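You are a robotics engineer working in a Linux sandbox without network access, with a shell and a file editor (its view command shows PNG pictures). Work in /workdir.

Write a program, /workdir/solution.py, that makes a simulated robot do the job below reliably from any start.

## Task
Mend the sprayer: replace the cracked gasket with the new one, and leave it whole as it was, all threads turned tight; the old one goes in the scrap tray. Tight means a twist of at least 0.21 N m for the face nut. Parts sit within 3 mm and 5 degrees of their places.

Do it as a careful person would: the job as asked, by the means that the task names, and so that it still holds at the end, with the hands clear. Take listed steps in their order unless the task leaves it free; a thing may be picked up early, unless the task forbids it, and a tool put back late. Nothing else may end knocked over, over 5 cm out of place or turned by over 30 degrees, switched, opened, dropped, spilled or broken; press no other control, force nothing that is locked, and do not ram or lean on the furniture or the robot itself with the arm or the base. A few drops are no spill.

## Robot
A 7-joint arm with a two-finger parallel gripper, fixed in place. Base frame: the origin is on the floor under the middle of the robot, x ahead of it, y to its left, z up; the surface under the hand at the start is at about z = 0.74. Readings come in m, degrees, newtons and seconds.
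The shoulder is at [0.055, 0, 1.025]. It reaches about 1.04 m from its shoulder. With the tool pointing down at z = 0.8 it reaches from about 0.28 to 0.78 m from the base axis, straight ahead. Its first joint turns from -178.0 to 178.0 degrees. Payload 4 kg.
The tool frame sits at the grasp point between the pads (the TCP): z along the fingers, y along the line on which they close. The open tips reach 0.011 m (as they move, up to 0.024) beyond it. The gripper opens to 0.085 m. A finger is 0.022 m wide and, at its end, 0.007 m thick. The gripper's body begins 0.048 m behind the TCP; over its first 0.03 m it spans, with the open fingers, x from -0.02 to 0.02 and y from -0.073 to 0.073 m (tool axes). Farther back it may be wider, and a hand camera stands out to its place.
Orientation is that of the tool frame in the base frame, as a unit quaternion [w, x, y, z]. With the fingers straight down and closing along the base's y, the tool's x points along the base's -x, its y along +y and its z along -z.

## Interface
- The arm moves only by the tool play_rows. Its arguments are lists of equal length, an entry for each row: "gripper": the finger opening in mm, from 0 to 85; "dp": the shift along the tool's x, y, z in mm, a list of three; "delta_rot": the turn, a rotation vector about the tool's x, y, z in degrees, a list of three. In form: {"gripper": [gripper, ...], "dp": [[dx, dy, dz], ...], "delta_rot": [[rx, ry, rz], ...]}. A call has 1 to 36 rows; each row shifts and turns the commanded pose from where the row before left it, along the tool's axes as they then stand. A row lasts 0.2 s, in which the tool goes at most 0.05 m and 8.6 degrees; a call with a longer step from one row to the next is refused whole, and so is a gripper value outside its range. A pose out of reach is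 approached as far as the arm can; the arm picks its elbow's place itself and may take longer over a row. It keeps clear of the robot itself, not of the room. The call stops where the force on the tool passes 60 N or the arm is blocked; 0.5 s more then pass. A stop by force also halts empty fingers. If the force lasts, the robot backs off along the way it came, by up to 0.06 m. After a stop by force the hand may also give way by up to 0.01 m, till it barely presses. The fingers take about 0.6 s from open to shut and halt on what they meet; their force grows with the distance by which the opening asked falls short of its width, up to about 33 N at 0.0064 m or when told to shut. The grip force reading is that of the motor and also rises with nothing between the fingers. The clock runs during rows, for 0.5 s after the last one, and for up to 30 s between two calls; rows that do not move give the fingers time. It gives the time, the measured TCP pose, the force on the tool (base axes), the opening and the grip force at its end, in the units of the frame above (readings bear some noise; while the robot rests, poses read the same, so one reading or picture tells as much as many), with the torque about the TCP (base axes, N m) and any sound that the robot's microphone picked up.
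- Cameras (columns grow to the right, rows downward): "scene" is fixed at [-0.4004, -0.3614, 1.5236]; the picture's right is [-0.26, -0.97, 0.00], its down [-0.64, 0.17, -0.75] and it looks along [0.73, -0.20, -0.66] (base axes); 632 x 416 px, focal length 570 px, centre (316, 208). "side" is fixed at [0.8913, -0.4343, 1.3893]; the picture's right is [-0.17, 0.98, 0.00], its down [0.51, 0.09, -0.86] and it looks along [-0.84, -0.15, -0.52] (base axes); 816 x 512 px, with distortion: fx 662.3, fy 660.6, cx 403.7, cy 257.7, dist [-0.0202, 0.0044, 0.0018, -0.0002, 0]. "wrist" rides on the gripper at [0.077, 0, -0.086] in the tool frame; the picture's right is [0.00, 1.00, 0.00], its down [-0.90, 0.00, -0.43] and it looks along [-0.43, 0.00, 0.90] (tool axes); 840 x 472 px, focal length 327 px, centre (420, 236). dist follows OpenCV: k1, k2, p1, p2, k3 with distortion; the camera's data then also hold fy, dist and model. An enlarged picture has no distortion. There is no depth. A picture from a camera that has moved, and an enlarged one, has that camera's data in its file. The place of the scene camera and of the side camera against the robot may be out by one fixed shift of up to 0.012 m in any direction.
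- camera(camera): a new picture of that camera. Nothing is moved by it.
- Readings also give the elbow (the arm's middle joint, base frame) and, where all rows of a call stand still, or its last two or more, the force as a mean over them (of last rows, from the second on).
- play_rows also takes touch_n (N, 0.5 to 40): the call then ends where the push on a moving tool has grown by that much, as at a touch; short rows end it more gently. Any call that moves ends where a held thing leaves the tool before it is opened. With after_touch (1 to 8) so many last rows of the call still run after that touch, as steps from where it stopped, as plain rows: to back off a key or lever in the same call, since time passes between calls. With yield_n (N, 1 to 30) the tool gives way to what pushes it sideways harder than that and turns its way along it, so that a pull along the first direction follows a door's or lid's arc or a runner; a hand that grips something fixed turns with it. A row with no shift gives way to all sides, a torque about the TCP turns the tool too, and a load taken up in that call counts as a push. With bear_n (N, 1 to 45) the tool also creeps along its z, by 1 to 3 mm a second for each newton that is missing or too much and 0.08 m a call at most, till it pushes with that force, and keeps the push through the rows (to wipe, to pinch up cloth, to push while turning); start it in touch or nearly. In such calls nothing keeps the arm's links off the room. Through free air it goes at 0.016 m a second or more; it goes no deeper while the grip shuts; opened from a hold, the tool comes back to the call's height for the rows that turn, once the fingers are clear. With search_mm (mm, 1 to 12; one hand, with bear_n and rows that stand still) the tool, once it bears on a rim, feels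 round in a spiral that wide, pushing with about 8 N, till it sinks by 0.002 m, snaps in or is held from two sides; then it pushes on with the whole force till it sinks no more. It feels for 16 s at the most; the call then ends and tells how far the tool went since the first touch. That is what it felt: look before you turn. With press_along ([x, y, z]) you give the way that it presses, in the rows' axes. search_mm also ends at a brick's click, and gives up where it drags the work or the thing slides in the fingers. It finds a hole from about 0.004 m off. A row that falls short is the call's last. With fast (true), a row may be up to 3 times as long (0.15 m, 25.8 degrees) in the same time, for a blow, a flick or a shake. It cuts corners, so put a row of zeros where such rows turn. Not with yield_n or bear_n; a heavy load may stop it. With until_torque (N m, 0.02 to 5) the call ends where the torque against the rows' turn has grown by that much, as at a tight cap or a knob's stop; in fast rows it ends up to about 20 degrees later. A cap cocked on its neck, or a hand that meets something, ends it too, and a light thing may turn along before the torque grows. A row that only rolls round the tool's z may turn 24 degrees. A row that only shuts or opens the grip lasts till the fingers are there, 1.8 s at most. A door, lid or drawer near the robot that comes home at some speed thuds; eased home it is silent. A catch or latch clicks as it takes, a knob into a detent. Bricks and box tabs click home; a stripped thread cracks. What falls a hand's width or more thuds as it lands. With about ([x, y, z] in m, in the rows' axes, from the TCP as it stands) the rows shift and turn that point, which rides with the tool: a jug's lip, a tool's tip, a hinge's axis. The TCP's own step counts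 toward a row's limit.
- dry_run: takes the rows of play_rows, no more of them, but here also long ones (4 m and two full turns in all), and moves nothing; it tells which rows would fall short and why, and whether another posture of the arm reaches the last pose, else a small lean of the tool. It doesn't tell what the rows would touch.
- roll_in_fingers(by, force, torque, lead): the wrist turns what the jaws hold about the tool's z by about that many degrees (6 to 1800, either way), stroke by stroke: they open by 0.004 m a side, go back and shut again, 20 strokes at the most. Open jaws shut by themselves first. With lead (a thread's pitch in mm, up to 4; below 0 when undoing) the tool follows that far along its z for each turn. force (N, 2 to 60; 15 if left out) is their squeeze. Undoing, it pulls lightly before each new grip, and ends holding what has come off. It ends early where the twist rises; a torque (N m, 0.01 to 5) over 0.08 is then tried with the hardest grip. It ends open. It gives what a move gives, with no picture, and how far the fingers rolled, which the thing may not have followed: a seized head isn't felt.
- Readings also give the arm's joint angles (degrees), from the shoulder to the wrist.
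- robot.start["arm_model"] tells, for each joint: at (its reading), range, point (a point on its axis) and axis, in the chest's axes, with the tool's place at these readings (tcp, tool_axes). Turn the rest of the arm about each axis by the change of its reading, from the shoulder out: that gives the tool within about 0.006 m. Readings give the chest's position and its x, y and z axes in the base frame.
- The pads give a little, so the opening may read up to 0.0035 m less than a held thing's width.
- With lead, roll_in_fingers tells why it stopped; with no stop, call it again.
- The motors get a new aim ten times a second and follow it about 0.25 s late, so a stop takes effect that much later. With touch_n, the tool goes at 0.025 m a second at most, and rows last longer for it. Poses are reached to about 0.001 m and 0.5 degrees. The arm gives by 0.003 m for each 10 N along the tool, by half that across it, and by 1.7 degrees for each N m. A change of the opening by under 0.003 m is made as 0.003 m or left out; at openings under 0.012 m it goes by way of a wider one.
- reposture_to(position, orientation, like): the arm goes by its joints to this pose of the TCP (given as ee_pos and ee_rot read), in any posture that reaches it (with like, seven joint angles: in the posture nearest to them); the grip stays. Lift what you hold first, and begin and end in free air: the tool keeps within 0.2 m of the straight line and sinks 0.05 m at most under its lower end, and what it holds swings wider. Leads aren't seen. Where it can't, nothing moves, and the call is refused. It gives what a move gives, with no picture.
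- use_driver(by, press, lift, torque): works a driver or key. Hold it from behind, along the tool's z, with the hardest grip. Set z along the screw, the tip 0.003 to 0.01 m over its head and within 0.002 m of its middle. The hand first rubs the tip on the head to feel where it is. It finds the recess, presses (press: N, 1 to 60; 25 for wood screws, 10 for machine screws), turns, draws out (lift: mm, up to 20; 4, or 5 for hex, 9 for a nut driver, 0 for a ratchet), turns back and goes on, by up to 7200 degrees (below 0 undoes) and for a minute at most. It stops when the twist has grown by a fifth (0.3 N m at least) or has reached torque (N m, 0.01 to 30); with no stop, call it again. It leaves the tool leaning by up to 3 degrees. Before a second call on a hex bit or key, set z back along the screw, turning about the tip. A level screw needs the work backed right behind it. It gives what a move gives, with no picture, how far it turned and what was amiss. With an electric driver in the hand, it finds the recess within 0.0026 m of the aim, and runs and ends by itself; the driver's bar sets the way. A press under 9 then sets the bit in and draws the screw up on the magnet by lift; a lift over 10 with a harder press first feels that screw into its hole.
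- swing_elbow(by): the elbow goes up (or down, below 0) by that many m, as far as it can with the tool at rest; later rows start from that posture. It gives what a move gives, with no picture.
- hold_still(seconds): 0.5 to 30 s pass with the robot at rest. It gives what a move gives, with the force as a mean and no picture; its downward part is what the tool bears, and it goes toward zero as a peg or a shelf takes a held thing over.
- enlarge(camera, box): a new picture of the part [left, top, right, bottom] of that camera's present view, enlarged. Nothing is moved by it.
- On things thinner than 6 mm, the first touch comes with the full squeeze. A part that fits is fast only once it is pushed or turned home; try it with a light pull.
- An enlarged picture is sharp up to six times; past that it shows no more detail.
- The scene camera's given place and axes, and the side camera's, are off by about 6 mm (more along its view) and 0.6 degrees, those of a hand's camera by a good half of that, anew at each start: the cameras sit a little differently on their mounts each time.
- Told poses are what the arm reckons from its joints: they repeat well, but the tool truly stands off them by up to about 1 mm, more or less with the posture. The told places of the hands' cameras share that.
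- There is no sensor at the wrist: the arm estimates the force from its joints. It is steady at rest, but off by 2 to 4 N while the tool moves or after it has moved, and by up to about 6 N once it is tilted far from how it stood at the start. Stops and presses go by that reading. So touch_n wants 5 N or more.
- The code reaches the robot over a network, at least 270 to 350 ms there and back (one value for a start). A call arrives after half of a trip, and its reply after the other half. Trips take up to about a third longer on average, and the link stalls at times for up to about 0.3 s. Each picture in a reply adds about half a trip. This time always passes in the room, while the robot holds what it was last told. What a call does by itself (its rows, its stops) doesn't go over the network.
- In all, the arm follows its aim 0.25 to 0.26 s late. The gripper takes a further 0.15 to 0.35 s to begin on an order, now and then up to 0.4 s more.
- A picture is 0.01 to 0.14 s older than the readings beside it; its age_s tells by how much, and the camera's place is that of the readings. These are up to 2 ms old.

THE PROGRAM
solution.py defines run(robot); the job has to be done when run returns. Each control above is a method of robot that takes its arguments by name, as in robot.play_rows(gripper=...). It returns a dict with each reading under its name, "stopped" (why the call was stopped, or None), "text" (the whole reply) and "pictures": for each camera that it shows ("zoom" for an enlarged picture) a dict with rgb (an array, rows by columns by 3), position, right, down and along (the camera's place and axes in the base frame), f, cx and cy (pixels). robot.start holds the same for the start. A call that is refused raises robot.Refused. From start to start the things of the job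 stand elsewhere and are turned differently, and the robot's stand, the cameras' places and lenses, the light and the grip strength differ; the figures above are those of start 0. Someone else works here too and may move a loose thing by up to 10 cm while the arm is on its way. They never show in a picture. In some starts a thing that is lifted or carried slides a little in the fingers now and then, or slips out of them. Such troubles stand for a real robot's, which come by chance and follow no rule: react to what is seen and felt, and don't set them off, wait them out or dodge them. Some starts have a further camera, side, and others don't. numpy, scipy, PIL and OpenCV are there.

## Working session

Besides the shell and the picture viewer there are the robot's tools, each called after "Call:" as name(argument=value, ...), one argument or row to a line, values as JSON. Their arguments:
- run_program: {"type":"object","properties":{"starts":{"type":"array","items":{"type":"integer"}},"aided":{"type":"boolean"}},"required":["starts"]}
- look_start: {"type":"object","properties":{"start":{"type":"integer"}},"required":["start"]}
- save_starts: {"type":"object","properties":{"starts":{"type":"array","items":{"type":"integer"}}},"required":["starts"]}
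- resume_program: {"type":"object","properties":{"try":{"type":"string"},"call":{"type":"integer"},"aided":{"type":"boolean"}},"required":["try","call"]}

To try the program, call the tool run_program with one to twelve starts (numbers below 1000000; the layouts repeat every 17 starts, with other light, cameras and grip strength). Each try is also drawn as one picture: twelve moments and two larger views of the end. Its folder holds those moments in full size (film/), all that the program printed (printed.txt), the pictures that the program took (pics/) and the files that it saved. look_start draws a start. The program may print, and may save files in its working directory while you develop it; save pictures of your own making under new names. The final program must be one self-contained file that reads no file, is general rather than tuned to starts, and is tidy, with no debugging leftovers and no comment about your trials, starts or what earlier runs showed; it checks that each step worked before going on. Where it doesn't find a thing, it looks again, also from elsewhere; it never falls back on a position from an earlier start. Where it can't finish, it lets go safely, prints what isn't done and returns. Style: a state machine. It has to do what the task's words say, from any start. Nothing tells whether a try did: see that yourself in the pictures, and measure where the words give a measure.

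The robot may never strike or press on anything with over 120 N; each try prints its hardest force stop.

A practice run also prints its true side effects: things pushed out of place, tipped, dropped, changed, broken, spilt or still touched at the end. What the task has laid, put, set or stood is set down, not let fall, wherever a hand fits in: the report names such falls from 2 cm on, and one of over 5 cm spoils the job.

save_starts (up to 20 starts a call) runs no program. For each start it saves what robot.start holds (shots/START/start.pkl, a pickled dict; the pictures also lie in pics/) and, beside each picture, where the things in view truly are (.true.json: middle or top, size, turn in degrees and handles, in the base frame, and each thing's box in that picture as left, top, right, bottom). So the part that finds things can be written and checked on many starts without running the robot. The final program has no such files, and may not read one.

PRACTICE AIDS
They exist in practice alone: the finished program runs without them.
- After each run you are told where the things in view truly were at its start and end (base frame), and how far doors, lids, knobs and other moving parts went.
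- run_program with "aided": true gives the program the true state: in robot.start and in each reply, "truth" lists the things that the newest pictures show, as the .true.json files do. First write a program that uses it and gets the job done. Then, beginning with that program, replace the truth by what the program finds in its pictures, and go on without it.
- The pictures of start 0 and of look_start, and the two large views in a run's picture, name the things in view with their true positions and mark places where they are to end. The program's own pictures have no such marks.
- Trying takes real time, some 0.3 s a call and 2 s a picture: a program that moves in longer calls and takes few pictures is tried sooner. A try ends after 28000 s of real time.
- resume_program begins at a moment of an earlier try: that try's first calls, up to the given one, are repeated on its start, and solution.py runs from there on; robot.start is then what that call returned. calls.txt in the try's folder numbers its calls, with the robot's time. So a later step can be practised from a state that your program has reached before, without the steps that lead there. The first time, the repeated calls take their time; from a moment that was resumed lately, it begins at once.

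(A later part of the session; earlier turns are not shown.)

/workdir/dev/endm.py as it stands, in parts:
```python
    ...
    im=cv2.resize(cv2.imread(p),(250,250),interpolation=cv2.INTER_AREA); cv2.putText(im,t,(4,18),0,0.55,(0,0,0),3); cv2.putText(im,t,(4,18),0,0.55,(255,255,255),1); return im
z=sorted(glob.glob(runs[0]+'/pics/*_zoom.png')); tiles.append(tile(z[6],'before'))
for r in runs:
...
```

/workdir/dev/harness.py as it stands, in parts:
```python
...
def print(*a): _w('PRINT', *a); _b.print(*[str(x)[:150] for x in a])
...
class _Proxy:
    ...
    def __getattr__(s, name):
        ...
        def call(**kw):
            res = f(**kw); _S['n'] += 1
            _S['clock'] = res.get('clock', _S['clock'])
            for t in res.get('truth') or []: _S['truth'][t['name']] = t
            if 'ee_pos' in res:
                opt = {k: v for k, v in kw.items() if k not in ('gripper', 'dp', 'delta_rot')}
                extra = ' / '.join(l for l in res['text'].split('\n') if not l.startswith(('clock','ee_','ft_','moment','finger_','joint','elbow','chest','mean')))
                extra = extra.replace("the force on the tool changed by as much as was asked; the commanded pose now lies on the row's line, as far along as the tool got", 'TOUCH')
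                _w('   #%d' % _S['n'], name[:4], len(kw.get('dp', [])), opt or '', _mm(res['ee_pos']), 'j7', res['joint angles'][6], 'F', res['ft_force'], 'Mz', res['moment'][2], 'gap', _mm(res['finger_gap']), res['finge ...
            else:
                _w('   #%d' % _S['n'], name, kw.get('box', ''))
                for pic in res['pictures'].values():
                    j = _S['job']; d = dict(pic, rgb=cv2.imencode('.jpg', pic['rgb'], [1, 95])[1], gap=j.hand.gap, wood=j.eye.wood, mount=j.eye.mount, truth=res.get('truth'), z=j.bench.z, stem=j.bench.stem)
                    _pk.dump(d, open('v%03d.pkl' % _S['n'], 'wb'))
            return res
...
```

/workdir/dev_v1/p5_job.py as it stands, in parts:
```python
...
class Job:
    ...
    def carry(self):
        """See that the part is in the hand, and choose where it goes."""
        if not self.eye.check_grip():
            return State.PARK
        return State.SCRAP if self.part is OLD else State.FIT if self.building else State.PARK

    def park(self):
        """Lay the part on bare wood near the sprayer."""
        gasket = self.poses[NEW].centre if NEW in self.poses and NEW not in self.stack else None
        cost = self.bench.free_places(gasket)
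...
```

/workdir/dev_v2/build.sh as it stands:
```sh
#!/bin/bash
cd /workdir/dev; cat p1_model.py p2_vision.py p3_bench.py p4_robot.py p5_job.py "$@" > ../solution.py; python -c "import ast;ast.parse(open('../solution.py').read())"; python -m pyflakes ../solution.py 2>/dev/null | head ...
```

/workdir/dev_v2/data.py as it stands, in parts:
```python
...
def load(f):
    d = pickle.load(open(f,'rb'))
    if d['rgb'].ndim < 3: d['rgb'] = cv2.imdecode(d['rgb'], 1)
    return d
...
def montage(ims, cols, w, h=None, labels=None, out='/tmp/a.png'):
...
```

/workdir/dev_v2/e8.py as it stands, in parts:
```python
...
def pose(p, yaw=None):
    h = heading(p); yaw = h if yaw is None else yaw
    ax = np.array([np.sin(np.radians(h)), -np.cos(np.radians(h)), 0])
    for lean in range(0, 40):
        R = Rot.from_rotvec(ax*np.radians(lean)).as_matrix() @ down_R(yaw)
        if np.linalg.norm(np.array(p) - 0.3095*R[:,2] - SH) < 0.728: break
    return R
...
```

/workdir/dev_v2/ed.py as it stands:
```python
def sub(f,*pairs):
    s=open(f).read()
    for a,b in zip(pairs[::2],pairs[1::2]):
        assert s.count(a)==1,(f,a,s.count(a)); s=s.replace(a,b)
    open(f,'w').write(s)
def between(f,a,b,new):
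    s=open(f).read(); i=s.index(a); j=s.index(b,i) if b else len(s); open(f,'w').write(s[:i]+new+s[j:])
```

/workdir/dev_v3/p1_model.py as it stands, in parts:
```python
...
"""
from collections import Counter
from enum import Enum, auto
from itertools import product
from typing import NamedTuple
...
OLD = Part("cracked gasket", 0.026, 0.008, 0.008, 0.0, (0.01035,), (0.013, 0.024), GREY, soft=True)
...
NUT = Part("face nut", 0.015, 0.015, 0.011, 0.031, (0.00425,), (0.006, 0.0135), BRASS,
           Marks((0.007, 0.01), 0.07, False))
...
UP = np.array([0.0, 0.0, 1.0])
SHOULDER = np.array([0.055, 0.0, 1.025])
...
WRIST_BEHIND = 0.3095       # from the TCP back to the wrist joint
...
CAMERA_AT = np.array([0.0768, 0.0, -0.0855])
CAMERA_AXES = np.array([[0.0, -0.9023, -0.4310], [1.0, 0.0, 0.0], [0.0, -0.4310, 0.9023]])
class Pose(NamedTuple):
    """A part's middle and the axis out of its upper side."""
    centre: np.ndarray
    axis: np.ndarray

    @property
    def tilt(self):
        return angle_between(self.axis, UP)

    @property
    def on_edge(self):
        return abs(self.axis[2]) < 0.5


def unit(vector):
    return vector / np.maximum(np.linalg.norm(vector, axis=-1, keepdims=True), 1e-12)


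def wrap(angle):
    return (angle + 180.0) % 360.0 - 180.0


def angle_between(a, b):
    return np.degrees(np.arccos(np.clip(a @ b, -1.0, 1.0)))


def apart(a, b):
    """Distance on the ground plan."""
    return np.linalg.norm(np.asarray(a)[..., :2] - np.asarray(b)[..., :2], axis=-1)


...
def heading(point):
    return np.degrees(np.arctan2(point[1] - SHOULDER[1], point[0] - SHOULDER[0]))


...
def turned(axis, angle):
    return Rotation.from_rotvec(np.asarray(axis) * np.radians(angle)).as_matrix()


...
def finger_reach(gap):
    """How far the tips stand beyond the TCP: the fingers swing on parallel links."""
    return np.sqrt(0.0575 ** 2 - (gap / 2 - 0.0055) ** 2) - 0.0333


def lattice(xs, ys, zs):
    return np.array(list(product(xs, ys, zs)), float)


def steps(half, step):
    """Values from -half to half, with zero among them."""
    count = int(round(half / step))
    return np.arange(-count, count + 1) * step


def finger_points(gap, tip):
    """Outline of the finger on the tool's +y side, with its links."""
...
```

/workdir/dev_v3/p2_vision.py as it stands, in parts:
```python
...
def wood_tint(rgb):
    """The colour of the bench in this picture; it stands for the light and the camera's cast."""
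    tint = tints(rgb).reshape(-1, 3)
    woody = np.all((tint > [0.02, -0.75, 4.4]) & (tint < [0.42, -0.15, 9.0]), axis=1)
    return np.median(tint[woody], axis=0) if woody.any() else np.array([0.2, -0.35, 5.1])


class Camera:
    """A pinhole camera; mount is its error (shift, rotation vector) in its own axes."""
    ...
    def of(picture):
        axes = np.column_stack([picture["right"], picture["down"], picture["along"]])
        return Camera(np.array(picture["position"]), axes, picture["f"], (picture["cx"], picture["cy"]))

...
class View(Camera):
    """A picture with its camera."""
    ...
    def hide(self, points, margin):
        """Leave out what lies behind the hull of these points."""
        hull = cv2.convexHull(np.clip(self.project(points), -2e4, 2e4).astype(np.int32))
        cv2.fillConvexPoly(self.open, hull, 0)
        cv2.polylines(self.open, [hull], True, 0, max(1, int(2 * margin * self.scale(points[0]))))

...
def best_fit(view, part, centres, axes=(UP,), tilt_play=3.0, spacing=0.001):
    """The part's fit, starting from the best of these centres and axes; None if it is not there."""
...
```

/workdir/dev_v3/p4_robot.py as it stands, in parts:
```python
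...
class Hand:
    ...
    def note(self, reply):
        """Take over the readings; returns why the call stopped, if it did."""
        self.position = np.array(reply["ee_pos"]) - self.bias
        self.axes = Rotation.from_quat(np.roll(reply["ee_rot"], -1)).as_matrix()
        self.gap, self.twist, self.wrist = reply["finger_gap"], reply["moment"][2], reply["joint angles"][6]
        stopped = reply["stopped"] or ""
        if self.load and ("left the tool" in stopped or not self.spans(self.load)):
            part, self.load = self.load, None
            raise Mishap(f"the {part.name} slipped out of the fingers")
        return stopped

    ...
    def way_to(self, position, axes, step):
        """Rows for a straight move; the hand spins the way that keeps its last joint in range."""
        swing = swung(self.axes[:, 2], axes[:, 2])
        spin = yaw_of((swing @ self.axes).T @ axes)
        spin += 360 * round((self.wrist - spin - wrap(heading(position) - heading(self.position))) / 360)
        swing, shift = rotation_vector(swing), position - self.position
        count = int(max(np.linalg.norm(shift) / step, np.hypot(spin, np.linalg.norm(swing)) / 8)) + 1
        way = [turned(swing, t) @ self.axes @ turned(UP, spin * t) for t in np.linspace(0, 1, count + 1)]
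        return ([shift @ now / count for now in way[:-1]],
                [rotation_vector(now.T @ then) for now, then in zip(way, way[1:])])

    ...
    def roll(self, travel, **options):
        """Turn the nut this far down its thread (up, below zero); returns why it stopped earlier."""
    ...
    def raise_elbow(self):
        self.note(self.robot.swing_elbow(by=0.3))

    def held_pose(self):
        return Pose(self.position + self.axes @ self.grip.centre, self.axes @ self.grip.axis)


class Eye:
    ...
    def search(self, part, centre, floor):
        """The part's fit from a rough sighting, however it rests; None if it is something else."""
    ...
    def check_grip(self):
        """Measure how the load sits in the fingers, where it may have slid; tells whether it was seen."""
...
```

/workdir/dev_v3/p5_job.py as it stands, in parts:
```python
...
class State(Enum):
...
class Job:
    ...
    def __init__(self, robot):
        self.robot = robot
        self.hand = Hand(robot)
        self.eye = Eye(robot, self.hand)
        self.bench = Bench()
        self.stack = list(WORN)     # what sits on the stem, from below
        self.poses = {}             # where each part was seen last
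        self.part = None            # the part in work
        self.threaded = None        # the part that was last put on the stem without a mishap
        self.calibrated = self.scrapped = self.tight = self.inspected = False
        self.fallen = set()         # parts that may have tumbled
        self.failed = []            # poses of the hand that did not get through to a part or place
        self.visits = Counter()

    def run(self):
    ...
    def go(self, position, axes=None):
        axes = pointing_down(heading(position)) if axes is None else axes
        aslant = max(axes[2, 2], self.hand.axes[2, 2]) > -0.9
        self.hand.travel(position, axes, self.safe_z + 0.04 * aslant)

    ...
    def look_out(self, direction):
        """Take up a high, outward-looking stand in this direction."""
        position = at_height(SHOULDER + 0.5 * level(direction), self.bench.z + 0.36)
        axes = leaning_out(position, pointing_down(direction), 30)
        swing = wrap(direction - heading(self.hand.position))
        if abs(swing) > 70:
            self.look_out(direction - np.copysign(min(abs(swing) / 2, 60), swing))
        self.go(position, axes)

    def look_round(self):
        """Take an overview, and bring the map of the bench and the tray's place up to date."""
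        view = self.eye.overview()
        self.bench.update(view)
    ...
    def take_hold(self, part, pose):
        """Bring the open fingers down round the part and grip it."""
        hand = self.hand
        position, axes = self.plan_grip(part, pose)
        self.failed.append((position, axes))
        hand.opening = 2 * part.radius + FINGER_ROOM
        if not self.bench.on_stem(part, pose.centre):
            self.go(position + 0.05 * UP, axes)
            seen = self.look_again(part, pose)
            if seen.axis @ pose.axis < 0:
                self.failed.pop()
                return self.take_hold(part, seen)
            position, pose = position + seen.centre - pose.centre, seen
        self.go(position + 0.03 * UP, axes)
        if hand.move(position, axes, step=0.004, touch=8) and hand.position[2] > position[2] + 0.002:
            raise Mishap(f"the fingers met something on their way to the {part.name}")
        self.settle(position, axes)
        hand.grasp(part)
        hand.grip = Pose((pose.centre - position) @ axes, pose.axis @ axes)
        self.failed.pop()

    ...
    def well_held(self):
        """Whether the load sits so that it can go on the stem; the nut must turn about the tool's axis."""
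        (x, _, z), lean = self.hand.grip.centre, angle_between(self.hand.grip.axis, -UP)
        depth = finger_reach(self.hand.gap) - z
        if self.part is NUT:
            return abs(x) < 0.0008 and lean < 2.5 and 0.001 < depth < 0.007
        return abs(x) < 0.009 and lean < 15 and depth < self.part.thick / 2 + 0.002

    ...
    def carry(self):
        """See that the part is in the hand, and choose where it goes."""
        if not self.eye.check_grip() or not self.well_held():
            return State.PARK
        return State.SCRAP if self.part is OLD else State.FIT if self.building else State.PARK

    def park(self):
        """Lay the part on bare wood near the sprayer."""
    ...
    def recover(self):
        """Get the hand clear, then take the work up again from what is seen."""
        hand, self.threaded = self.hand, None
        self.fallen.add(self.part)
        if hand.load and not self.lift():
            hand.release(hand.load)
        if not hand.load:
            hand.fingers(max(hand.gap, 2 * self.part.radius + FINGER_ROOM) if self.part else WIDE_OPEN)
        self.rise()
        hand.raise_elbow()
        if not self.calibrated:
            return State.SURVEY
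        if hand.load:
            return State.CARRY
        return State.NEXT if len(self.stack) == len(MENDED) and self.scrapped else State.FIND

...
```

Call:
save_starts(
  starts=[640,641,642,643,644,645,646,647,648,649,650,651,652,653,654,655,656,657,658,659],
)

```text
shots/640: start.pkl, pics/000_scene.true.json, pics/000_wrist.true.json, pics/000_side.true.json
shots/641: start.pkl, pics/000_scene.true.json, pics/000_wrist.true.json, pics/000_side.true.json
shots/642: start.pkl, pics/000_scene.true.json, pics/000_wrist.true.json, pics/000_side.true.json
shots/643: start.pkl, pics/000_scene.true.json, pics/000_wrist.true.json, pics/000_side.true.json
shots/644: start.pkl, pics/000_scene.true.json, pics/000_wrist.true.json, pics/000_side.true.json
shots/645: start.pkl, pics/000_scene.true.json, pics/000_wrist.true.json, pics/000_side.true.json
shots/646: start.pkl, pics/000_scene.true.json, pics/000_wrist.true.json, pics/000_side.true.json
shots/647: start.pkl, pics/000_scene.true.json, pics/000_wrist.true.json, pics/000_side.true.json
shots/648: start.pkl, pics/000_scene.true.json, pics/000_wrist.true.json, pics/000_side.true.json
shots/649: start.pkl, pics/000_scene.true.json, pics/000_wrist.true.json, pics/000_side.true.json
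shots/650: start.pkl, pics/000_scene.true.json, pics/000_wrist.true.json, pics/000_side.true.json
shots/651: start.pkl, pics/000_scene.true.json, pics/000_wrist.true.json, pics/000_side.true.json
shots/652: start.pkl, pics/000_scene.true.json, pics/000_wrist.true.json, pics/000_side.true.json
shots/653: start.pkl, pics/000_scene.true.json, pics/000_wrist.true.json, pics/000_side.true.json
shots/654: start.pkl, pics/000_scene.true.json, pics/000_wrist.true.json, pics/000_side.true.json
shots/655: start.pkl, pics/000_scene.true.json, pics/000_wrist.true.json, pics/000_side.true.json
shots/656: start.pkl, pics/000_scene.true.json, pics/000_wrist.true.json, pics/000_side.true.json
shots/657: start.pkl, pics/000_scene.true.json, pics/000_wrist.true.json, pics/000_side.true.json
shots/658: start.pkl, pics/000_scene.true.json, pics/000_wrist.true.json, pics/000_side.true.json
shots/659: start.pkl, pics/000_scene.true.json, pics/000_wrist.true.json, pics/000_side.true.json
```

```bash
cd /workdir/dev; python - <<'E'
import pickle,glob,os,numpy as np
exec(open('p1_model.py').read())
rows=[]
for d in glob.glob('../shots/*/start.pkl'):
    n=int(d.split('/')[2]); s=pickle.load(open(d,'rb'))
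    t=[x for f in glob.glob(os.path.dirname(d)+'/pics/*.true.json') for x in __import__('json').load(open(f))['things'] if x['name']=='spray face']
    rows.append((n%17,n,s['joint angles'],heading(s['ee_pos']),heading(t[0]['centre']) if t else np.nan,s['ee_pos'],sorted(s['pictures'])))
print(len(rows))
for r in sorted(rows):
    if abs(wrap(r[2][0]-r[3]))>35: print(r[0],r[1],r[2],round(r[3]),round(r[4]))
a=np.array([[wrap(r[3]-r[4]),apart(r[5],SHOULDER),r[5][2]] for r in rows]); print(np.nanmin(a,0),np.nanmax(a,0),np.isnan(a[:,0]).sum(),sum('side' not in r[6] for r in rows))
E
cat data.py; cat ../runs/045_start223/pics/$(ls ../runs/045_start223/pics | grep zoom.json | head -1); ls ../runs/045_start223/pics | grep png | tr '\n' ' ' | sed 's/_zoom.png//g; s/_wrist.png/w/g'; grep mount ../runs/046_start223/log.txt
```

```text
97
11 606 [119.1, -29.7, 81.2, 83.6, 29.8, 99.8, 146.4] 1 -40
13 13 [-41.0, 23.1, -66.6, 80.7, 21.1, 89.7, 156.0] 3 17
13 217 [114.1, -28.7, 69.7, 90.2, 27.1, 99.4, 137.8] 7 17
13 319 [-36.7, 27.7, -76.3, 84.9, 26.9, 88.2, 141.2] 12 17
13 336 [54.6, 35.6, 95.3, 90.2, -35.5, 92.8, -140.1] 0 17
13 421 [-40.2, 26.3, -70.6, 86.6, 24.8, 84.5, 149.1] 6 17
13 438 [114.9, -25.3, 71.8, 89.0, 24.2, 98.6, 139.0] 10 17
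13 455 [-35.6, 24.3, -70.3, 77.1, 22.8, 93.9, 148.7] 9 17
13 489 [106.0, -30.3, 67.3, 84.3, 29.0, 106.2, 146.9] -5 17
13 608 [50.0, 33.3, 96.5, 82.1, -33.7, 100.1, -138.9] -4 17
13 642 [-49.5, 16.5, -91.3, 80.8, 16.7, 99.1, 140.9] 19 17
[-54.53550045   0.3214444    1.0657    ] [40.38881782  0.50187912  1.1741    ] 0 0
import pickle, cv2, glob, numpy as np
def load(f):
    d = pickle.load(open(f,'rb'))
    if d['rgb'].ndim < 3: d['rgb'] = cv2.imdecode(d['rgb'], 1)
    return d
def tr(d, name):
    for t in d.get('truth') or []:
        if t['name']==name: return t
def montage(ims, cols, w, h=None, labels=None, out='/tmp/a.png'):
    h = h or int(w*0.5625); cs=[]
    for i,im in enumerate(ims):
        if im.dtype!=np.uint8: im=np.clip(im,0,255).astype(np.uint8)
        if im.ndim==2: im=np.dstack([im]*3)
        s=min(w/im.shape[1],h/im.shape[0]); r=cv2.resize(im,None,fx=s,fy=s,interpolation=cv2.INTER_AREA if s<1 else cv2.INTER_LINEAR)
        c=np.zeros((h,w,3),np.uint8); c[:min(h,r.shape[0]),:min(w,r.shape[1])]=r[:h,:w]
        if labels: cv2.putText(c,labels[i],(4,14),0,0.45,(0,0,0),3); cv2.putText(c,labels[i],(4,14),0,0.45,(255,255,255),1)
        cs.append(c)
    while len(cs)%cols: cs.append(np.zeros_like(cs[0]))
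    cv2.imwrite(out,np.vstack([np.hstack(cs[i:i+cols]) for i in range(0,len(cs),cols)])[...,::-1])
{"position": [0.2211, -0.4959, 1.2122], "right": [-0.9476, -0.3196, -0.002], "down": [-0.3186, 0.9449, -0.0755], "along": [0.0261, -0.0709, -0.9972], "f": 1677.1, "cx": 381.5, "cy": 661.8, "age_s": 0.041}000_scene.png 000_side.png 000w 002w 003 006 009 011 014 017 019 025 030w 032 036 048 051 056 059w 061 066 069 072 077 080w 082 087 090 093 097 101w 103 107 110 114 118 121w 124 129 130w 133w 134 136 140 143 147 149 151 157 159w 160 162 165 168 173 175 177 179 181 185 188w 189 192 195 199 203 205 208 210 212 219 222w 223 225 228 232 235w 238 242 244w 245 247 250 254 258w 260 264 266w 267 269 272 276 279w 281 285 287w 288 290 293 297 300w 302 306 308w 309 311 315 319 322 324w 326 330 332w 333 335 339 343 346 348 350 352 364 366 369 412 414 416w 417    30.0       mount [1.0, -1.0, -4.3] [-0.07  0.04  0.  ] [249.5, -613.6, 878.5] rms 0.28
   38.6       mount [1.0, -1.2, -3.7] [-0.07  0.04  0.  ] [249.5, -613.6, 877.9] rms 0.28
```

```bash
cd /workdir/dev; cat > off.py <<'E'
"""offline look at the pictures of a run made without the harness"""
import json,glob
for f in ('p1_model','p2_vision','p3_bench','p4_robot','p5_job'): exec(open('/workdir/dev/%s.py'%f).read())
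from data import montage
def pic(run,n):
    f=glob.glob('/workdir/runs/%s/pics/%03d_*.json'%(run,n))[0]; d=json.load(open(f)); d['rgb']=cv2.imread(f[:-5]+'.png')[...,::-1].copy(); return d
def handpose(d):
    c=Camera.of(d); ax=Rotation.from_matrix(c.axes@CAMERA_AXES.T).as_matrix(); return c.origin-ax@CAMERA_AT,ax
E
python - <<'E'
from off import *
run='045_start223'; mount=np.r_[np.array([1,-1.2,-3.7])/1000,np.radians([-.07,.04,0])]
wood=wood_tint(pic(run,2)['rgb']); ims=[];L=[]
for n in (228,232,238,250,254,260,272,276,281,293,297,302,315,319,326,339,343,346):
    d=pic(run,n); p,ax=handpose(d); v=View(d,wood,mount)
    f=finger_points(0.029,finger_reach(0.029))
    for s in (1,-1): v.hide(p+f*[1,s,1]@ax.T,0.001)
    c=p+ax@[0,0,0.019]
    fit=best_fit(v,NUT,c+lattice(steps(0.005,0.001),(0,),steps(0.005,0.001))@ax.T,[turned(ax[:,1],a)@-ax[:,2] for a in steps(9,3)],8)
    print(n,(p*1000).round(1),round(angle_between(ax[:,2],-UP),1),fit and (((fit.pose.centre-p)@ax*1000).round(2),round(angle_between(fit.pose.axis,-ax[:,2]),1),round(fit.edges,2)))
    ims.append(d['rgb']);L.append(str(n))
montage(ims[:9],3,400,labels=L)
E
```

```text
228 [ 322.6 -471.7  766. ] 0.2 (array([-0.17,  0.32, 19.45]), np.float64(0.4), np.float64(1.0))
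232 [ 322.5 -472.7  791.8] 0.2 (array([-0.9 ,  0.21, 19.98]), np.float64(0.6), np.float64(0.99))
238 [ 190.  -465.6  801.1] 0.6 (array([-0.98,  0.22, 20.09]), np.float64(0.5), np.float64(0.98))
250 [ 190.4 -465.5  765.8] 0.3 (array([ 0.17,  0.44, 18.88]), np.float64(0.6), np.float64(1.0))
254 [ 189.4 -466.3  791. ] 0.1 (array([-0.91,  0.2 , 19.25]), np.float64(0.5), np.float64(0.98))
260 [ 322.7 -470.9  801. ] 0.1 (array([-0.96,  0.21, 19.33]), np.float64(0.4), np.float64(0.97))
272 [ 322.3 -472.1  766. ] 0.4 (array([-0.21, -0.31, 19.32]), np.float64(0.6), np.float64(1.0))
276 [ 322.5 -472.5  791. ] 0.4 (array([-1.1 ,  0.23, 19.94]), np.float64(0.3), np.float64(0.99))
281 [ 190.3 -464.9  800.8] 0.4 (array([-1.19,  0.23, 20.04]), np.float64(0.4), np.float64(0.98))
293 [ 190.1 -466.7  766.3] 0.6 (array([-0.49, -0.4 , 19.35]), np.float64(0.8), np.float64(1.0))
297 [ 191.  -466.6  791.5] 0.7 (array([-1.03,  0.24, 20.13]), np.float64(1.0), np.float64(1.0))
302 [ 323.1 -470.9  801.9] 1.0 (array([-1.06,  0.22, 20.17]), np.float64(1.1), np.float64(0.98))
315 [ 322.9 -470.1  765.9] 0.2 (array([ 0.64,  0.53, 19.13]), np.float64(0.1), np.float64(1.0))
319 [ 322.6 -471.3  790.6] 0.2 (array([-0.68,  0.22, 19.58]), np.float64(0.4), np.float64(1.0))
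326 [ 189.5 -465.   804.6] 0.6 (array([-0.71,  0.24, 23.4 ]), np.float64(0.4), np.float64(0.99))
339 [ 191.  -466.   766.5] 0.3 (array([-0.41, -0.02, 19.75]), np.float64(0.5), np.float64(1.0))
343 [ 190.8 -465.5  791.8] 0.2 (array([2.000e-02, 2.400e-01, 2.048e+01]), np.float64(0.4), np.float64(1.0))
346 [ 250.2 -613.9  927.8] 0.2 (array([ 0.05,  0.19, 20.41]), np.float64(0.2), np.float64(0.92))
```

View /tmp/a.png

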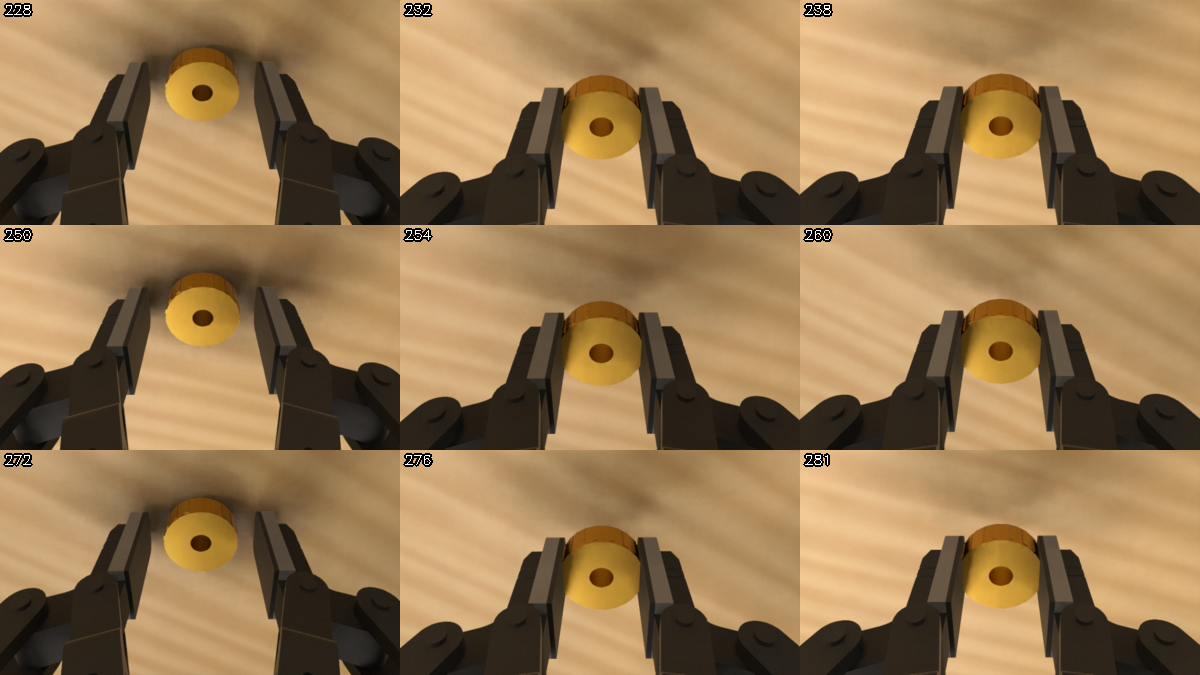

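```bash
cd /workdir/dev; python - <<'E'
import glob,re,numpy as np
for r in sorted(glob.glob('../runs/04[36]_*')+glob.glob('../runs/03[34]_*')):
    L=open(r+'/log.txt').read().split('\n'); out=[]
    for i,l in enumerate(L):
        if 'STATE carry' in l:
            for m in L[i+1:i+5]:
                t=re.search(r'tool \[(.*?)\]',m)
                if t: out.append((l.split('carry ')[1].split()[-1][0]+l.split('carry ')[1][0],float(t.group(1).split(',')[0]))); break
    print(r[8:],' '.join('%s%+.1f'%(n[0].upper() if n=='nf' else '',x) for n,x in out))
E
```

```text
033_start31 N+1.0 -4.1 -0.4 +0.1 -0.4 +0.4 +0.5 N-0.3
033_start34 N-0.2 -0.4 +0.1 -0.2 +0.2 -0.4 -0.1 N-0.3
033_start35 N-0.5 +0.1 -0.7 +0.5 +0.5 +0.1 -0.0 N-0.5
033_start38 N+0.6 -0.4 -0.4 +0.6 +0.2 +0.1 +0.1 N-0.4
033_start42 N-0.6 N+0.1 +0.3 +0.4 +0.0 -0.2 +0.1 +0.0 +0.4 N-0.5
033_start43 N+0.4 -0.1 +0.5 +0.1 -0.2 +0.3 -0.1 -6.6 +6.2 +0.4 +0.4 N+0.1
033_start44 N+0.2 N+6.4
033_start45 N+0.6 +0.4 +0.2 -0.1 -0.8 -0.4 -0.7 N-0.7
033_start46 N+0.5 -0.4 +0.0 +0.2 +0.9 +0.5 +0.3 N+0.4
033_start47 N-0.6 +0.2 +0.8 +0.5 +0.2 +0.1 +0.1 N-0.3
033_start48 N-0.5 +0.3 +0.6 +0.6 +0.3 +0.6 +0.0 N+0.3
033_start49 N-0.7 N-0.7 +0.3 +0.2 +0.0 -0.9 -0.7 -0.2 -0.4 -0.8 N+0.9 N-0.9 N-0.7
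034_start44 N+0.3 +0.3 -0.9 +0.2 -0.0 +0.3 -0.0 N+0.1
034_start50 N+0.0 +0.3 -0.2 +0.4 -0.3 -0.1 +0.2 N-0.6
034_start51 N-0.5 +0.1 -0.2 -0.4 -0.7 +0.8 -0.2 N-0.3
034_start52 N-0.3
034_start53 N+0.2 +0.1 +0.2 -0.2 -0.1 +0.2 -0.6 N+0.5
034_start54 N-0.0 +0.9 -0.7 +0.7 -0.0 -0.2 +0.3 +0.1 N-0.0
034_start55 N-1.6 +0.0 +0.1 +0.4 -0.1 +0.4 -0.2 N-0.0
034_start56 N-0.3 +0.0 +0.0 -0.0 -1.1 -0.3 +0.5 N-0.8
034_start57 N-0.8 -0.6 +0.1 -1.0 -0.6 +0.2 -0.8 N-0.6
034_start58 N+0.2 +0.0 -0.1 -0.3 -0.1 +0.5 +0.0 N+0.0
034_start59 N-0.2 -0.0 +0.3 -0.1 -0.5 -0.4 +0.8 N+0.1
034_start60 N+1.0 +0.1 -0.1 -0.7 +0.0 +0.0 -0.5 N+0.0
043_start81 N-0.5 +0.4 -0.3 -0.8 -0.6 +0.3 +0.2 N-0.6
043_start82 N-0.4 +0.3 -0.2 -0.8 +0.5 +0.6 -0.1 N+0.0
043_start83 N+0.2 -0.4 +0.2 -0.8 -0.2 +0.5 +0.2 N-0.3
043_start84 N-0.4 +0.2 -0.3 -0.4 +0.4 -0.2 -0.3 N-0.3
043_start85 N-0.4 +0.1 +0.2 +0.9 +0.2 +0.4 -0.3 N-0.1
043_start86 N-0.7 -0.8 +0.0 +0.1 +0.3 -0.5 -0.1 N-0.6
043_start87 N-0.7 -0.8 -1.0 -1.2 -0.3 -1.0 -0.3 N-0.9 N-0.7
043_start88 N-0.2 -0.0 +0.3 -0.4 +0.7 +0.1 +0.3 N-0.1
043_start89 N+0.2 +0.0 +0.2 -1.0 -0.1 +0.6 -0.7 N-0.5
043_start90 N-1.0 +0.3 -0.4 -0.0 -0.4 +0.1 -0.7 N-0.7
043_start91 N+0.3 -0.1 +0.4 -0.1 -0.1 +0.2 +0.1 N-0.3
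043_start92 N+0.0 N-0.0 +0.2 +0.4 +0.3 -0.3 +0.1 -0.1 N+0.2
046_start217 
046_start218 N+0.0 +0.2 -0.5 -0.4 -0.3 -0.4 -0.2 N+0.1 N+0.0
046_start220 N-0.5 +0.4 +0.4 -0.5 +0.2 +0.9 +0.2 N-0.4
046_start223 N-0.6 +0.4 -0.5 -0.3 +0.4 +0.3 -0.7 N-0.3
```

```bash
cd /workdir/dev; n=$(grep -c "STATE pick face nut" ../runs/043_start84/log.txt); grep -A14 "STATE pick face nut" ../runs/043_start84/log.txt | cut -c9-170 | head -48
```

```text
STATE pick face nut
   #200 play 3 {'touch_n': 15} [370.1, -471.1, 817.8] j7 8.3 F [-0.8, -1.3, -1.0] Mz 0.13 gap 46.5 0.2 
   #201 enlarge [341, 160, 498, 317]
      fit face nut ok e0.95 c1.00 t0.2 [369.7, -470.9, 746.9] err [-1.3, 0.1, -0.1] tt 0   0.1s
   #202 play 1 {'touch_n': 15} [369.8, -470.4, 796.1] j7 8.1 F [0.0, -3.0, 1.5] Mz 0.13 gap 46.5 0.0 
   #203 play 8 {'touch_n': 8} [370.0, -470.8, 766.4] j7 8.3 F [0.5, -1.4, 0.1] Mz 0.23 gap 46.5 0.0 
   #204 enlarge [298, 206, 543, 451]
   #205 play 3  [370.0, -471.0, 766.9] j7 8.3 F [0.4, -1.4, 0.4] Mz 0.22 gap 29.0 43.9 
   #206 play 6 {'touch_n': 12} [370.5, -471.0, 792.3] j7 7.9 F [-0.1, -2.1, -2.5] Mz -0.18 gap 29.0 43.8 
STATE carry face nut
   #207 enlarge [314, 189, 526, 401]
      fit face nut ok e0.98 c1.00 t0.1 [369.7, -470.3, 771.9] err [-1.3, 0.7, -1.1] tt 0 tool [-0.3, -0.0, 20.1]  0.2s
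STATE fit face nut
   #208 play 6  [370.4, -470.3, 924.8] j7 6.2 F [1.1, -2.2, -1.5] Mz -0.04 gap 29.0 44.3 
   #209 play 7  [299.8, -615.6, 928.2] j7 5.5 F [-1.3, -2.3, -0.4] Mz -0.01 gap 29.0 43.7 
```

```bash
cd /workdir/dev; cat > t2.py <<'E'
from ed import *
sub('p1_model.py','from collections import Counter\n','from collections import Counter\nfrom contextlib import suppress\n')
sub('p4_robot.py',
'''        self.gap, self.twist, self.wrist = reply["finger_gap"], reply["moment"][2], reply["joint angles"][6]
''','''        self.gap, self.twist, self.joints = reply["finger_gap"], reply["moment"][2], reply["joint angles"]
''',
'''        spin += 360 * round((self.wrist - spin - wrap(heading(position) - heading(self.position))) / 360)
''','''        spin += 360 * round((self.joints[6] - spin - wrap(heading(position) - heading(self.position))) / 360)
''',
'''    def held_pose(self):
''','''    @property
    def contorted(self):
        """Whether the first joint points away from the wrist, so that it may run out of range."""
        return abs(wrap(self.joints[0] - heading(self.position - WRIST_BEHIND * self.axes[:, 2]))) > 35

    def straighten(self):
        """In free air: take up the plain posture for this pose, if the arm can."""
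        orientation = np.roll(Rotation.from_matrix(self.axes).as_quat(), 1)
        with suppress(self.robot.Refused):
            self.note(self.robot.reposture_to(position=self.position.tolist(), orientation=orientation.tolist(),
                                              like=[heading(self.position), 10, 0, 80, 0, 60, 0]))

    def held_pose(self):
''')
sub('p5_job.py',
'''        self.go(position, axes)

    def look_round''','''        self.go(position, axes)
        if self.hand.contorted:
            self.hand.straighten()

    def look_round''',
'''        hand.raise_elbow()
''','''        hand.raise_elbow()
        if hand.contorted:
            self.look_out(heading(hand.position))
''',
'''        self.visits = Counter()
''','''        self.aim_off = 0.0          # along the tool's x, against grips that come out off-centre
        self.visits = Counter()
''',
'''            position, pose = position + seen.centre - pose.centre, seen
''','''            position, pose = position + seen.centre - pose.centre + self.aim_off * axes[:, 0], seen
''',
'''        if not self.eye.check_grip() or not self.well_held():
            return State.PARK
        return State.SCRAP if''','''        if not self.eye.check_grip():
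            return State.PARK
        if not self.well_held():
            off = self.hand.grip.centre[0]
            self.aim_off = np.clip(self.aim_off + 0.6 * off * (abs(off) < 0.002), -0.001, 0.001)
            return State.PARK
        return State.SCRAP if''')
sub('harness.py',"""'j7', res['joint angles'][6],""","""'j', [round(res['joint angles'][k]) for k in (0, 1, 2, 6)],""")
E
python t2.py; sed -n '/def carry/,/def park/p' p5_job.py; ./build.sh harness.py
```

```text
    def carry(self):
        """See that the part is in the hand, and choose where it goes."""
        if not self.eye.check_grip():
            return State.PARK
        if not self.well_held():
            off = self.hand.grip.centre[0]
            self.aim_off = np.clip(self.aim_off + 0.6 * off * (abs(off) < 0.002), -0.001, 0.001)
            return State.PARK
        return State.SCRAP if self.part is OLD else State.FIT if self.building else State.PARK

    def park(self):
1531 ../solution.py
```

```bash
cd /workdir/dev; python - <<'E'
from ed import *
between('p5_job.py','''        if not self.eye.check_grip():
            return State.PARK
        if not self.well_held():''','    def park(','''        seen = self.eye.check_grip()
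        if seen and self.well_held():
            return State.SCRAP if self.part is OLD else State.FIT if self.building else State.PARK
        off = self.hand.grip.centre[0]
        if seen and self.building and abs(off) < 0.002:
            self.aim_off = np.clip(self.aim_off + 0.6 * off, -0.001, 0.001)
        return State.PARK

''')
E
./build.sh harness.py
```

```text
1531 ../solution.py
```

Call:
run_program(
  starts=[217,438,489,606,336,608,642,319],
  aided=true,
)

```text
start 217: the program ran to its end; ended at 859 s after 282 calls; force stops 0; side effects: none; picture: runs/051_start217/film.png
truly, at the start (base frame, m): new gasket middle [0.76, -0.1, 0.76], turned -100.0 degrees; flow disc middle [0.715, 0.2, 0.852], turned -90.0 degrees; spray face middle [0.715, 0.2, 0.864], turned -90.0 degrees; face nut middle [0.715, 0.2, 0.878], turned -90.0 degrees; cracked gasket middle [0.715, 0.2, 0.844], turned -90.0 degrees; scrap top [0.759, 0.052, 0.744], turned -95.0 degrees
truly, at the end (base frame, m): new gasket middle [0.715, 0.201, 0.844], turned -76.0 degrees; flow disc middle [0.716, 0.2, 0.852], turned -91.0 degrees; spray face middle [0.716, 0.2, 0.864], turned -90.0 degrees; face nut middle [0.715, 0.2, 0.878], turned -90.0 degrees; cracked gasket middle [0.76, 0.052, 0.748], turned -102.0 degrees; scrap top [0.759, 0.052, 0.744], turned -95.0 degrees; scrap tray middle [0.759, 0.052, 0.752], turned -95.0 degrees; gasket peg middle [0.76, -0.1, 0.753], turned -100.0 degrees; leaflet middle [0.959, 0.227, 0.873], turned -94.0 degrees
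PICK: the spray face slipped out of the fingers
TIGHTEN: the nut bears 0.55 N m
Done: the sprayer is mended.

start 438: the program ran to its end; ended at 846 s after 277 calls; force stops 0; side effects: none; picture: runs/051_start438/film.png
truly, at the start (base frame, m): new gasket middle [0.76, -0.1, 0.76], turned -100.0 degrees; flow disc middle [0.715, 0.2, 0.852], turned -90.0 degrees; spray face middle [0.715, 0.2, 0.864], turned -90.0 degrees; face nut middle [0.715, 0.2, 0.878], turned -90.0 degrees; cracked gasket middle [0.715, 0.2, 0.844], turned -90.0 degrees; scrap top [0.759, 0.052, 0.744], turned -95.0 degrees
truly, at the end (base frame, m): new gasket middle [0.714, 0.2, 0.844], turned -76.0 degrees; flow disc middle [0.716, 0.2, 0.852], turned -92.0 degrees; spray face middle [0.715, 0.2, 0.864], turned -91.0 degrees; face nut middle [0.715, 0.2, 0.878], turned 71.0 degrees; cracked gasket middle [0.761, 0.054, 0.748], turned -103.0 degrees; scrap top [0.759, 0.052, 0.744], turned -95.0 degrees; scrap tray middle [0.759, 0.052, 0.752], turned -95.0 degrees; gasket peg middle [0.76, -0.1, 0.753], turned -100.0 degrees; leaflet middle [0.959, 0.227, 0.873], turned -94.0 degrees
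TIGHTEN: the nut bears 0.48 N m
Done: the sprayer is mended.

start 489: the program ran to its end; ended at 1246 s after 477 calls; force stops 0; side effects: none; picture: runs/051_start489/film.png
truly, at the start (base frame, m): new gasket middle [0.76, -0.1, 0.76], turned -100.0 degrees; flow disc middle [0.715, 0.2, 0.852], turned -90.0 degrees; spray face middle [0.715, 0.2, 0.864], turned -90.0 degrees; face nut middle [0.715, 0.2, 0.878], turned -90.0 degrees; cracked gasket middle [0.715, 0.2, 0.844], turned -90.0 degrees; scrap top [0.759, 0.052, 0.744], turned -95.0 degrees
truly, at the end (base frame, m): new gasket middle [0.714, 0.2, 0.844], turned -76.0 degrees; flow disc middle [0.716, 0.2, 0.852], turned -92.0 degrees; spray face middle [0.716, 0.2, 0.864], turned -91.0 degrees; face nut middle [0.715, 0.2, 0.878], turned 1.0 degrees; cracked gasket middle [0.761, 0.054, 0.748], turned -102.0 degrees; scrap top [0.759, 0.052, 0.744], turned -95.0 degrees; scrap tray middle [0.759, 0.052, 0.752], turned -95.0 degrees; gasket peg middle [0.76, -0.1, 0.753], turned -100.0 degrees; leaflet middle [0.959, 0.227, 0.873], turned -94.0 degrees
PARK: the face nut slipped out of the fingers
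FIT: the face nut slipped out of the fingers
PARK: the face nut does not lie where it was put
PICK: the face nut is no longer there
PICK: the fingers met something on their way to the face nut
PICK: the fingers did not close on the face nut
FIT: the face nut slipped out of the fingers
TIGHTEN: the nut bears 0.63 N m
Done: the sprayer is mended.

start 606: the program ran to its end; ended at 844 s after 268 calls; force stops 0; side effects: none; picture: runs/051_start606/film.png
truly, at the start (base frame, m): new gasket middle [0.355, -0.547, 0.76], turned -103.0 degrees; flow disc middle [0.576, -0.435, 0.852], turned -135.0 degrees; spray face middle [0.576, -0.435, 0.864], turned -135.0 degrees; face nut middle [0.576, -0.435, 0.878], turned -135.0 degrees; cracked gasket middle [0.576, -0.435, 0.844], turned -135.0 degrees; scrap top [0.453, -0.669, 0.744], turned -132.0 degrees
truly, at the end (base frame, m): new gasket middle [0.575, -0.435, 0.844], turned -83.0 degrees; flow disc middle [0.577, -0.436, 0.852], turned -139.0 degrees; spray face middle [0.577, -0.434, 0.864], turned -146.0 degrees; face nut middle [0.576, -0.435, 0.878], turned -147.0 degrees; cracked gasket middle [0.457, -0.673, 0.748], turned -155.0 degrees; scrap top [0.453, -0.669, 0.744], turned -132.0 degrees; scrap tray middle [0.453, -0.669, 0.752], turned -132.0 degrees; gasket peg middle [0.354, -0.547, 0.753], turned -103.0 degrees; leaflet middle [0.758, -0.663, 0.873], turned -136.0 degrees
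TIGHTEN: the nut bears 0.66 N m
Done: the sprayer is mended.

start 336: the program ran to its end; ended at 965 s after 289 calls; force stops 0; side effects: none; picture: runs/051_start336/film.png
truly, at the start (base frame, m): new gasket middle [0.76, -0.1, 0.76], turned -100.0 degrees; spray face middle [0.715, 0.2, 0.864], turned -90.0 degrees; face nut middle [0.715, 0.2, 0.878], turned -90.0 degrees; cracked gasket middle [0.715, 0.2, 0.844], turned -90.0 degrees; scrap top [0.759, 0.052, 0.744], turned -95.0 degrees; scrap tray middle [0.759, 0.052, 0.752], turned -95.0 degrees
truly, at the end (base frame, m): new gasket middle [0.715, 0.201, 0.844], turned -75.0 degrees; flow disc middle [0.715, 0.2, 0.852], turned -91.0 degrees; spray face middle [0.714, 0.201, 0.864], turned -91.0 degrees; face nut middle [0.715, 0.2, 0.878], turned 69.0 degrees; cracked gasket middle [0.759, 0.052, 0.748], turned -102.0 degrees; scrap top [0.759, 0.052, 0.744], turned -95.0 degrees; scrap tray middle [0.759, 0.052, 0.752], turned -95.0 degrees; gasket peg middle [0.76, -0.1, 0.753], turned -100.0 degrees; leaflet middle [0.959, 0.227, 0.873], turned -94.0 degrees
TIGHTEN: the nut bears 0.72 N m
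Done: the sprayer is mended.

start 608: the program ran to its end; ended at 932 s after 314 calls; force stops 0; side effects: none; picture: runs/051_start608/film.png
truly, at the start (base frame, m): new gasket middle [0.76, -0.1, 0.76], turned -100.0 degrees; spray face middle [0.715, 0.2, 0.864], turned -90.0 degrees; face nut middle [0.715, 0.2, 0.878], turned -90.0 degrees; cracked gasket middle [0.715, 0.2, 0.844], turned -90.0 degrees; scrap top [0.759, 0.052, 0.744], turned -95.0 degrees
truly, at the end (base frame, m): new gasket middle [0.715, 0.2, 0.844], turned -84.0 degrees; spray face middle [0.715, 0.2, 0.864], turned -91.0 degrees; face nut middle [0.715, 0.2, 0.878], turned -88.0 degrees; cracked gasket middle [0.761, 0.052, 0.748], turned -102.0 degrees; scrap top [0.759, 0.052, 0.744], turned -95.0 degrees; scrap tray middle [0.759, 0.052, 0.752], turned -95.0 degrees; gasket peg middle [0.76, -0.1, 0.753], turned -100.0 degrees; leaflet middle [0.959, 0.227, 0.873], turned -94.0 degrees
FIND: the arm fell short of its aim
TIGHTEN: the nut bears 0.57 N m
Done: the sprayer is mended.

start 642: the program ran to its end; ended at 834 s after 268 calls; force stops 0; side effects: none; picture: runs/051_start642/film.png
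truly, at the start (base frame, m): new gasket middle [0.76, -0.1, 0.76], turned -100.0 degrees; flow disc middle [0.715, 0.2, 0.852], turned -90.0 degrees; spray face middle [0.715, 0.2, 0.864], turned -90.0 degrees; face nut middle [0.715, 0.2, 0.878], turned -90.0 degrees; cracked gasket middle [0.715, 0.2, 0.844], turned -90.0 degrees; scrap top [0.759, 0.052, 0.744], turned -95.0 degrees
truly, at the end (base frame, m): new gasket middle [0.715, 0.2, 0.844], turned -76.0 degrees; flow disc middle [0.716, 0.201, 0.852], turned -91.0 degrees; spray face middle [0.714, 0.201, 0.864], turned -90.0 degrees; face nut middle [0.715, 0.2, 0.878], turned -89.0 degrees; cracked gasket middle [0.76, 0.051, 0.748], turned -103.0 degrees; scrap top [0.76, 0.052, 0.744], turned -95.0 degrees; scrap tray middle [0.76, 0.052, 0.752], turned -95.0 degrees; gasket peg middle [0.76, -0.1, 0.753], turned -100.0 degrees; leaflet middle [0.959, 0.227, 0.873], turned -94.0 degrees
TIGHTEN: the nut bears 0.50 N m
Done: the sprayer is mended.

start 319: the program ran to its end; ended at 869 s after 280 calls; force stops 0; side effects: none; picture: runs/051_start319/film.png
truly, at the start (base frame, m): new gasket middle [0.76, -0.1, 0.76], turned -100.0 degrees; flow disc middle [0.715, 0.2, 0.852], turned -90.0 degrees; spray face middle [0.715, 0.2, 0.864], turned -90.0 degrees; face nut middle [0.715, 0.2, 0.878], turned -90.0 degrees; cracked gasket middle [0.715, 0.2, 0.844], turned -90.0 degrees; scrap top [0.759, 0.052, 0.744], turned -95.0 degrees
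truly, at the end (base frame, m): new gasket middle [0.715, 0.201, 0.844], turned -75.0 degrees; flow disc middle [0.715, 0.2, 0.852], turned -91.0 degrees; spray face middle [0.715, 0.201, 0.864], turned -91.0 degrees; face nut middle [0.715, 0.2, 0.878], turned 55.0 degrees; cracked gasket middle [0.76, 0.051, 0.748], turned -102.0 degrees; scrap top [0.759, 0.052, 0.744], turned -95.0 degrees; scrap tray middle [0.759, 0.052, 0.752], turned -95.0 degrees; gasket peg middle [0.76, -0.1, 0.753], turned -100.0 degrees; leaflet middle [0.959, 0.227, 0.873], turned -94.0 degrees
TIGHTEN: the nut bears 0.53 N m
Done: the sprayer is mended.
```

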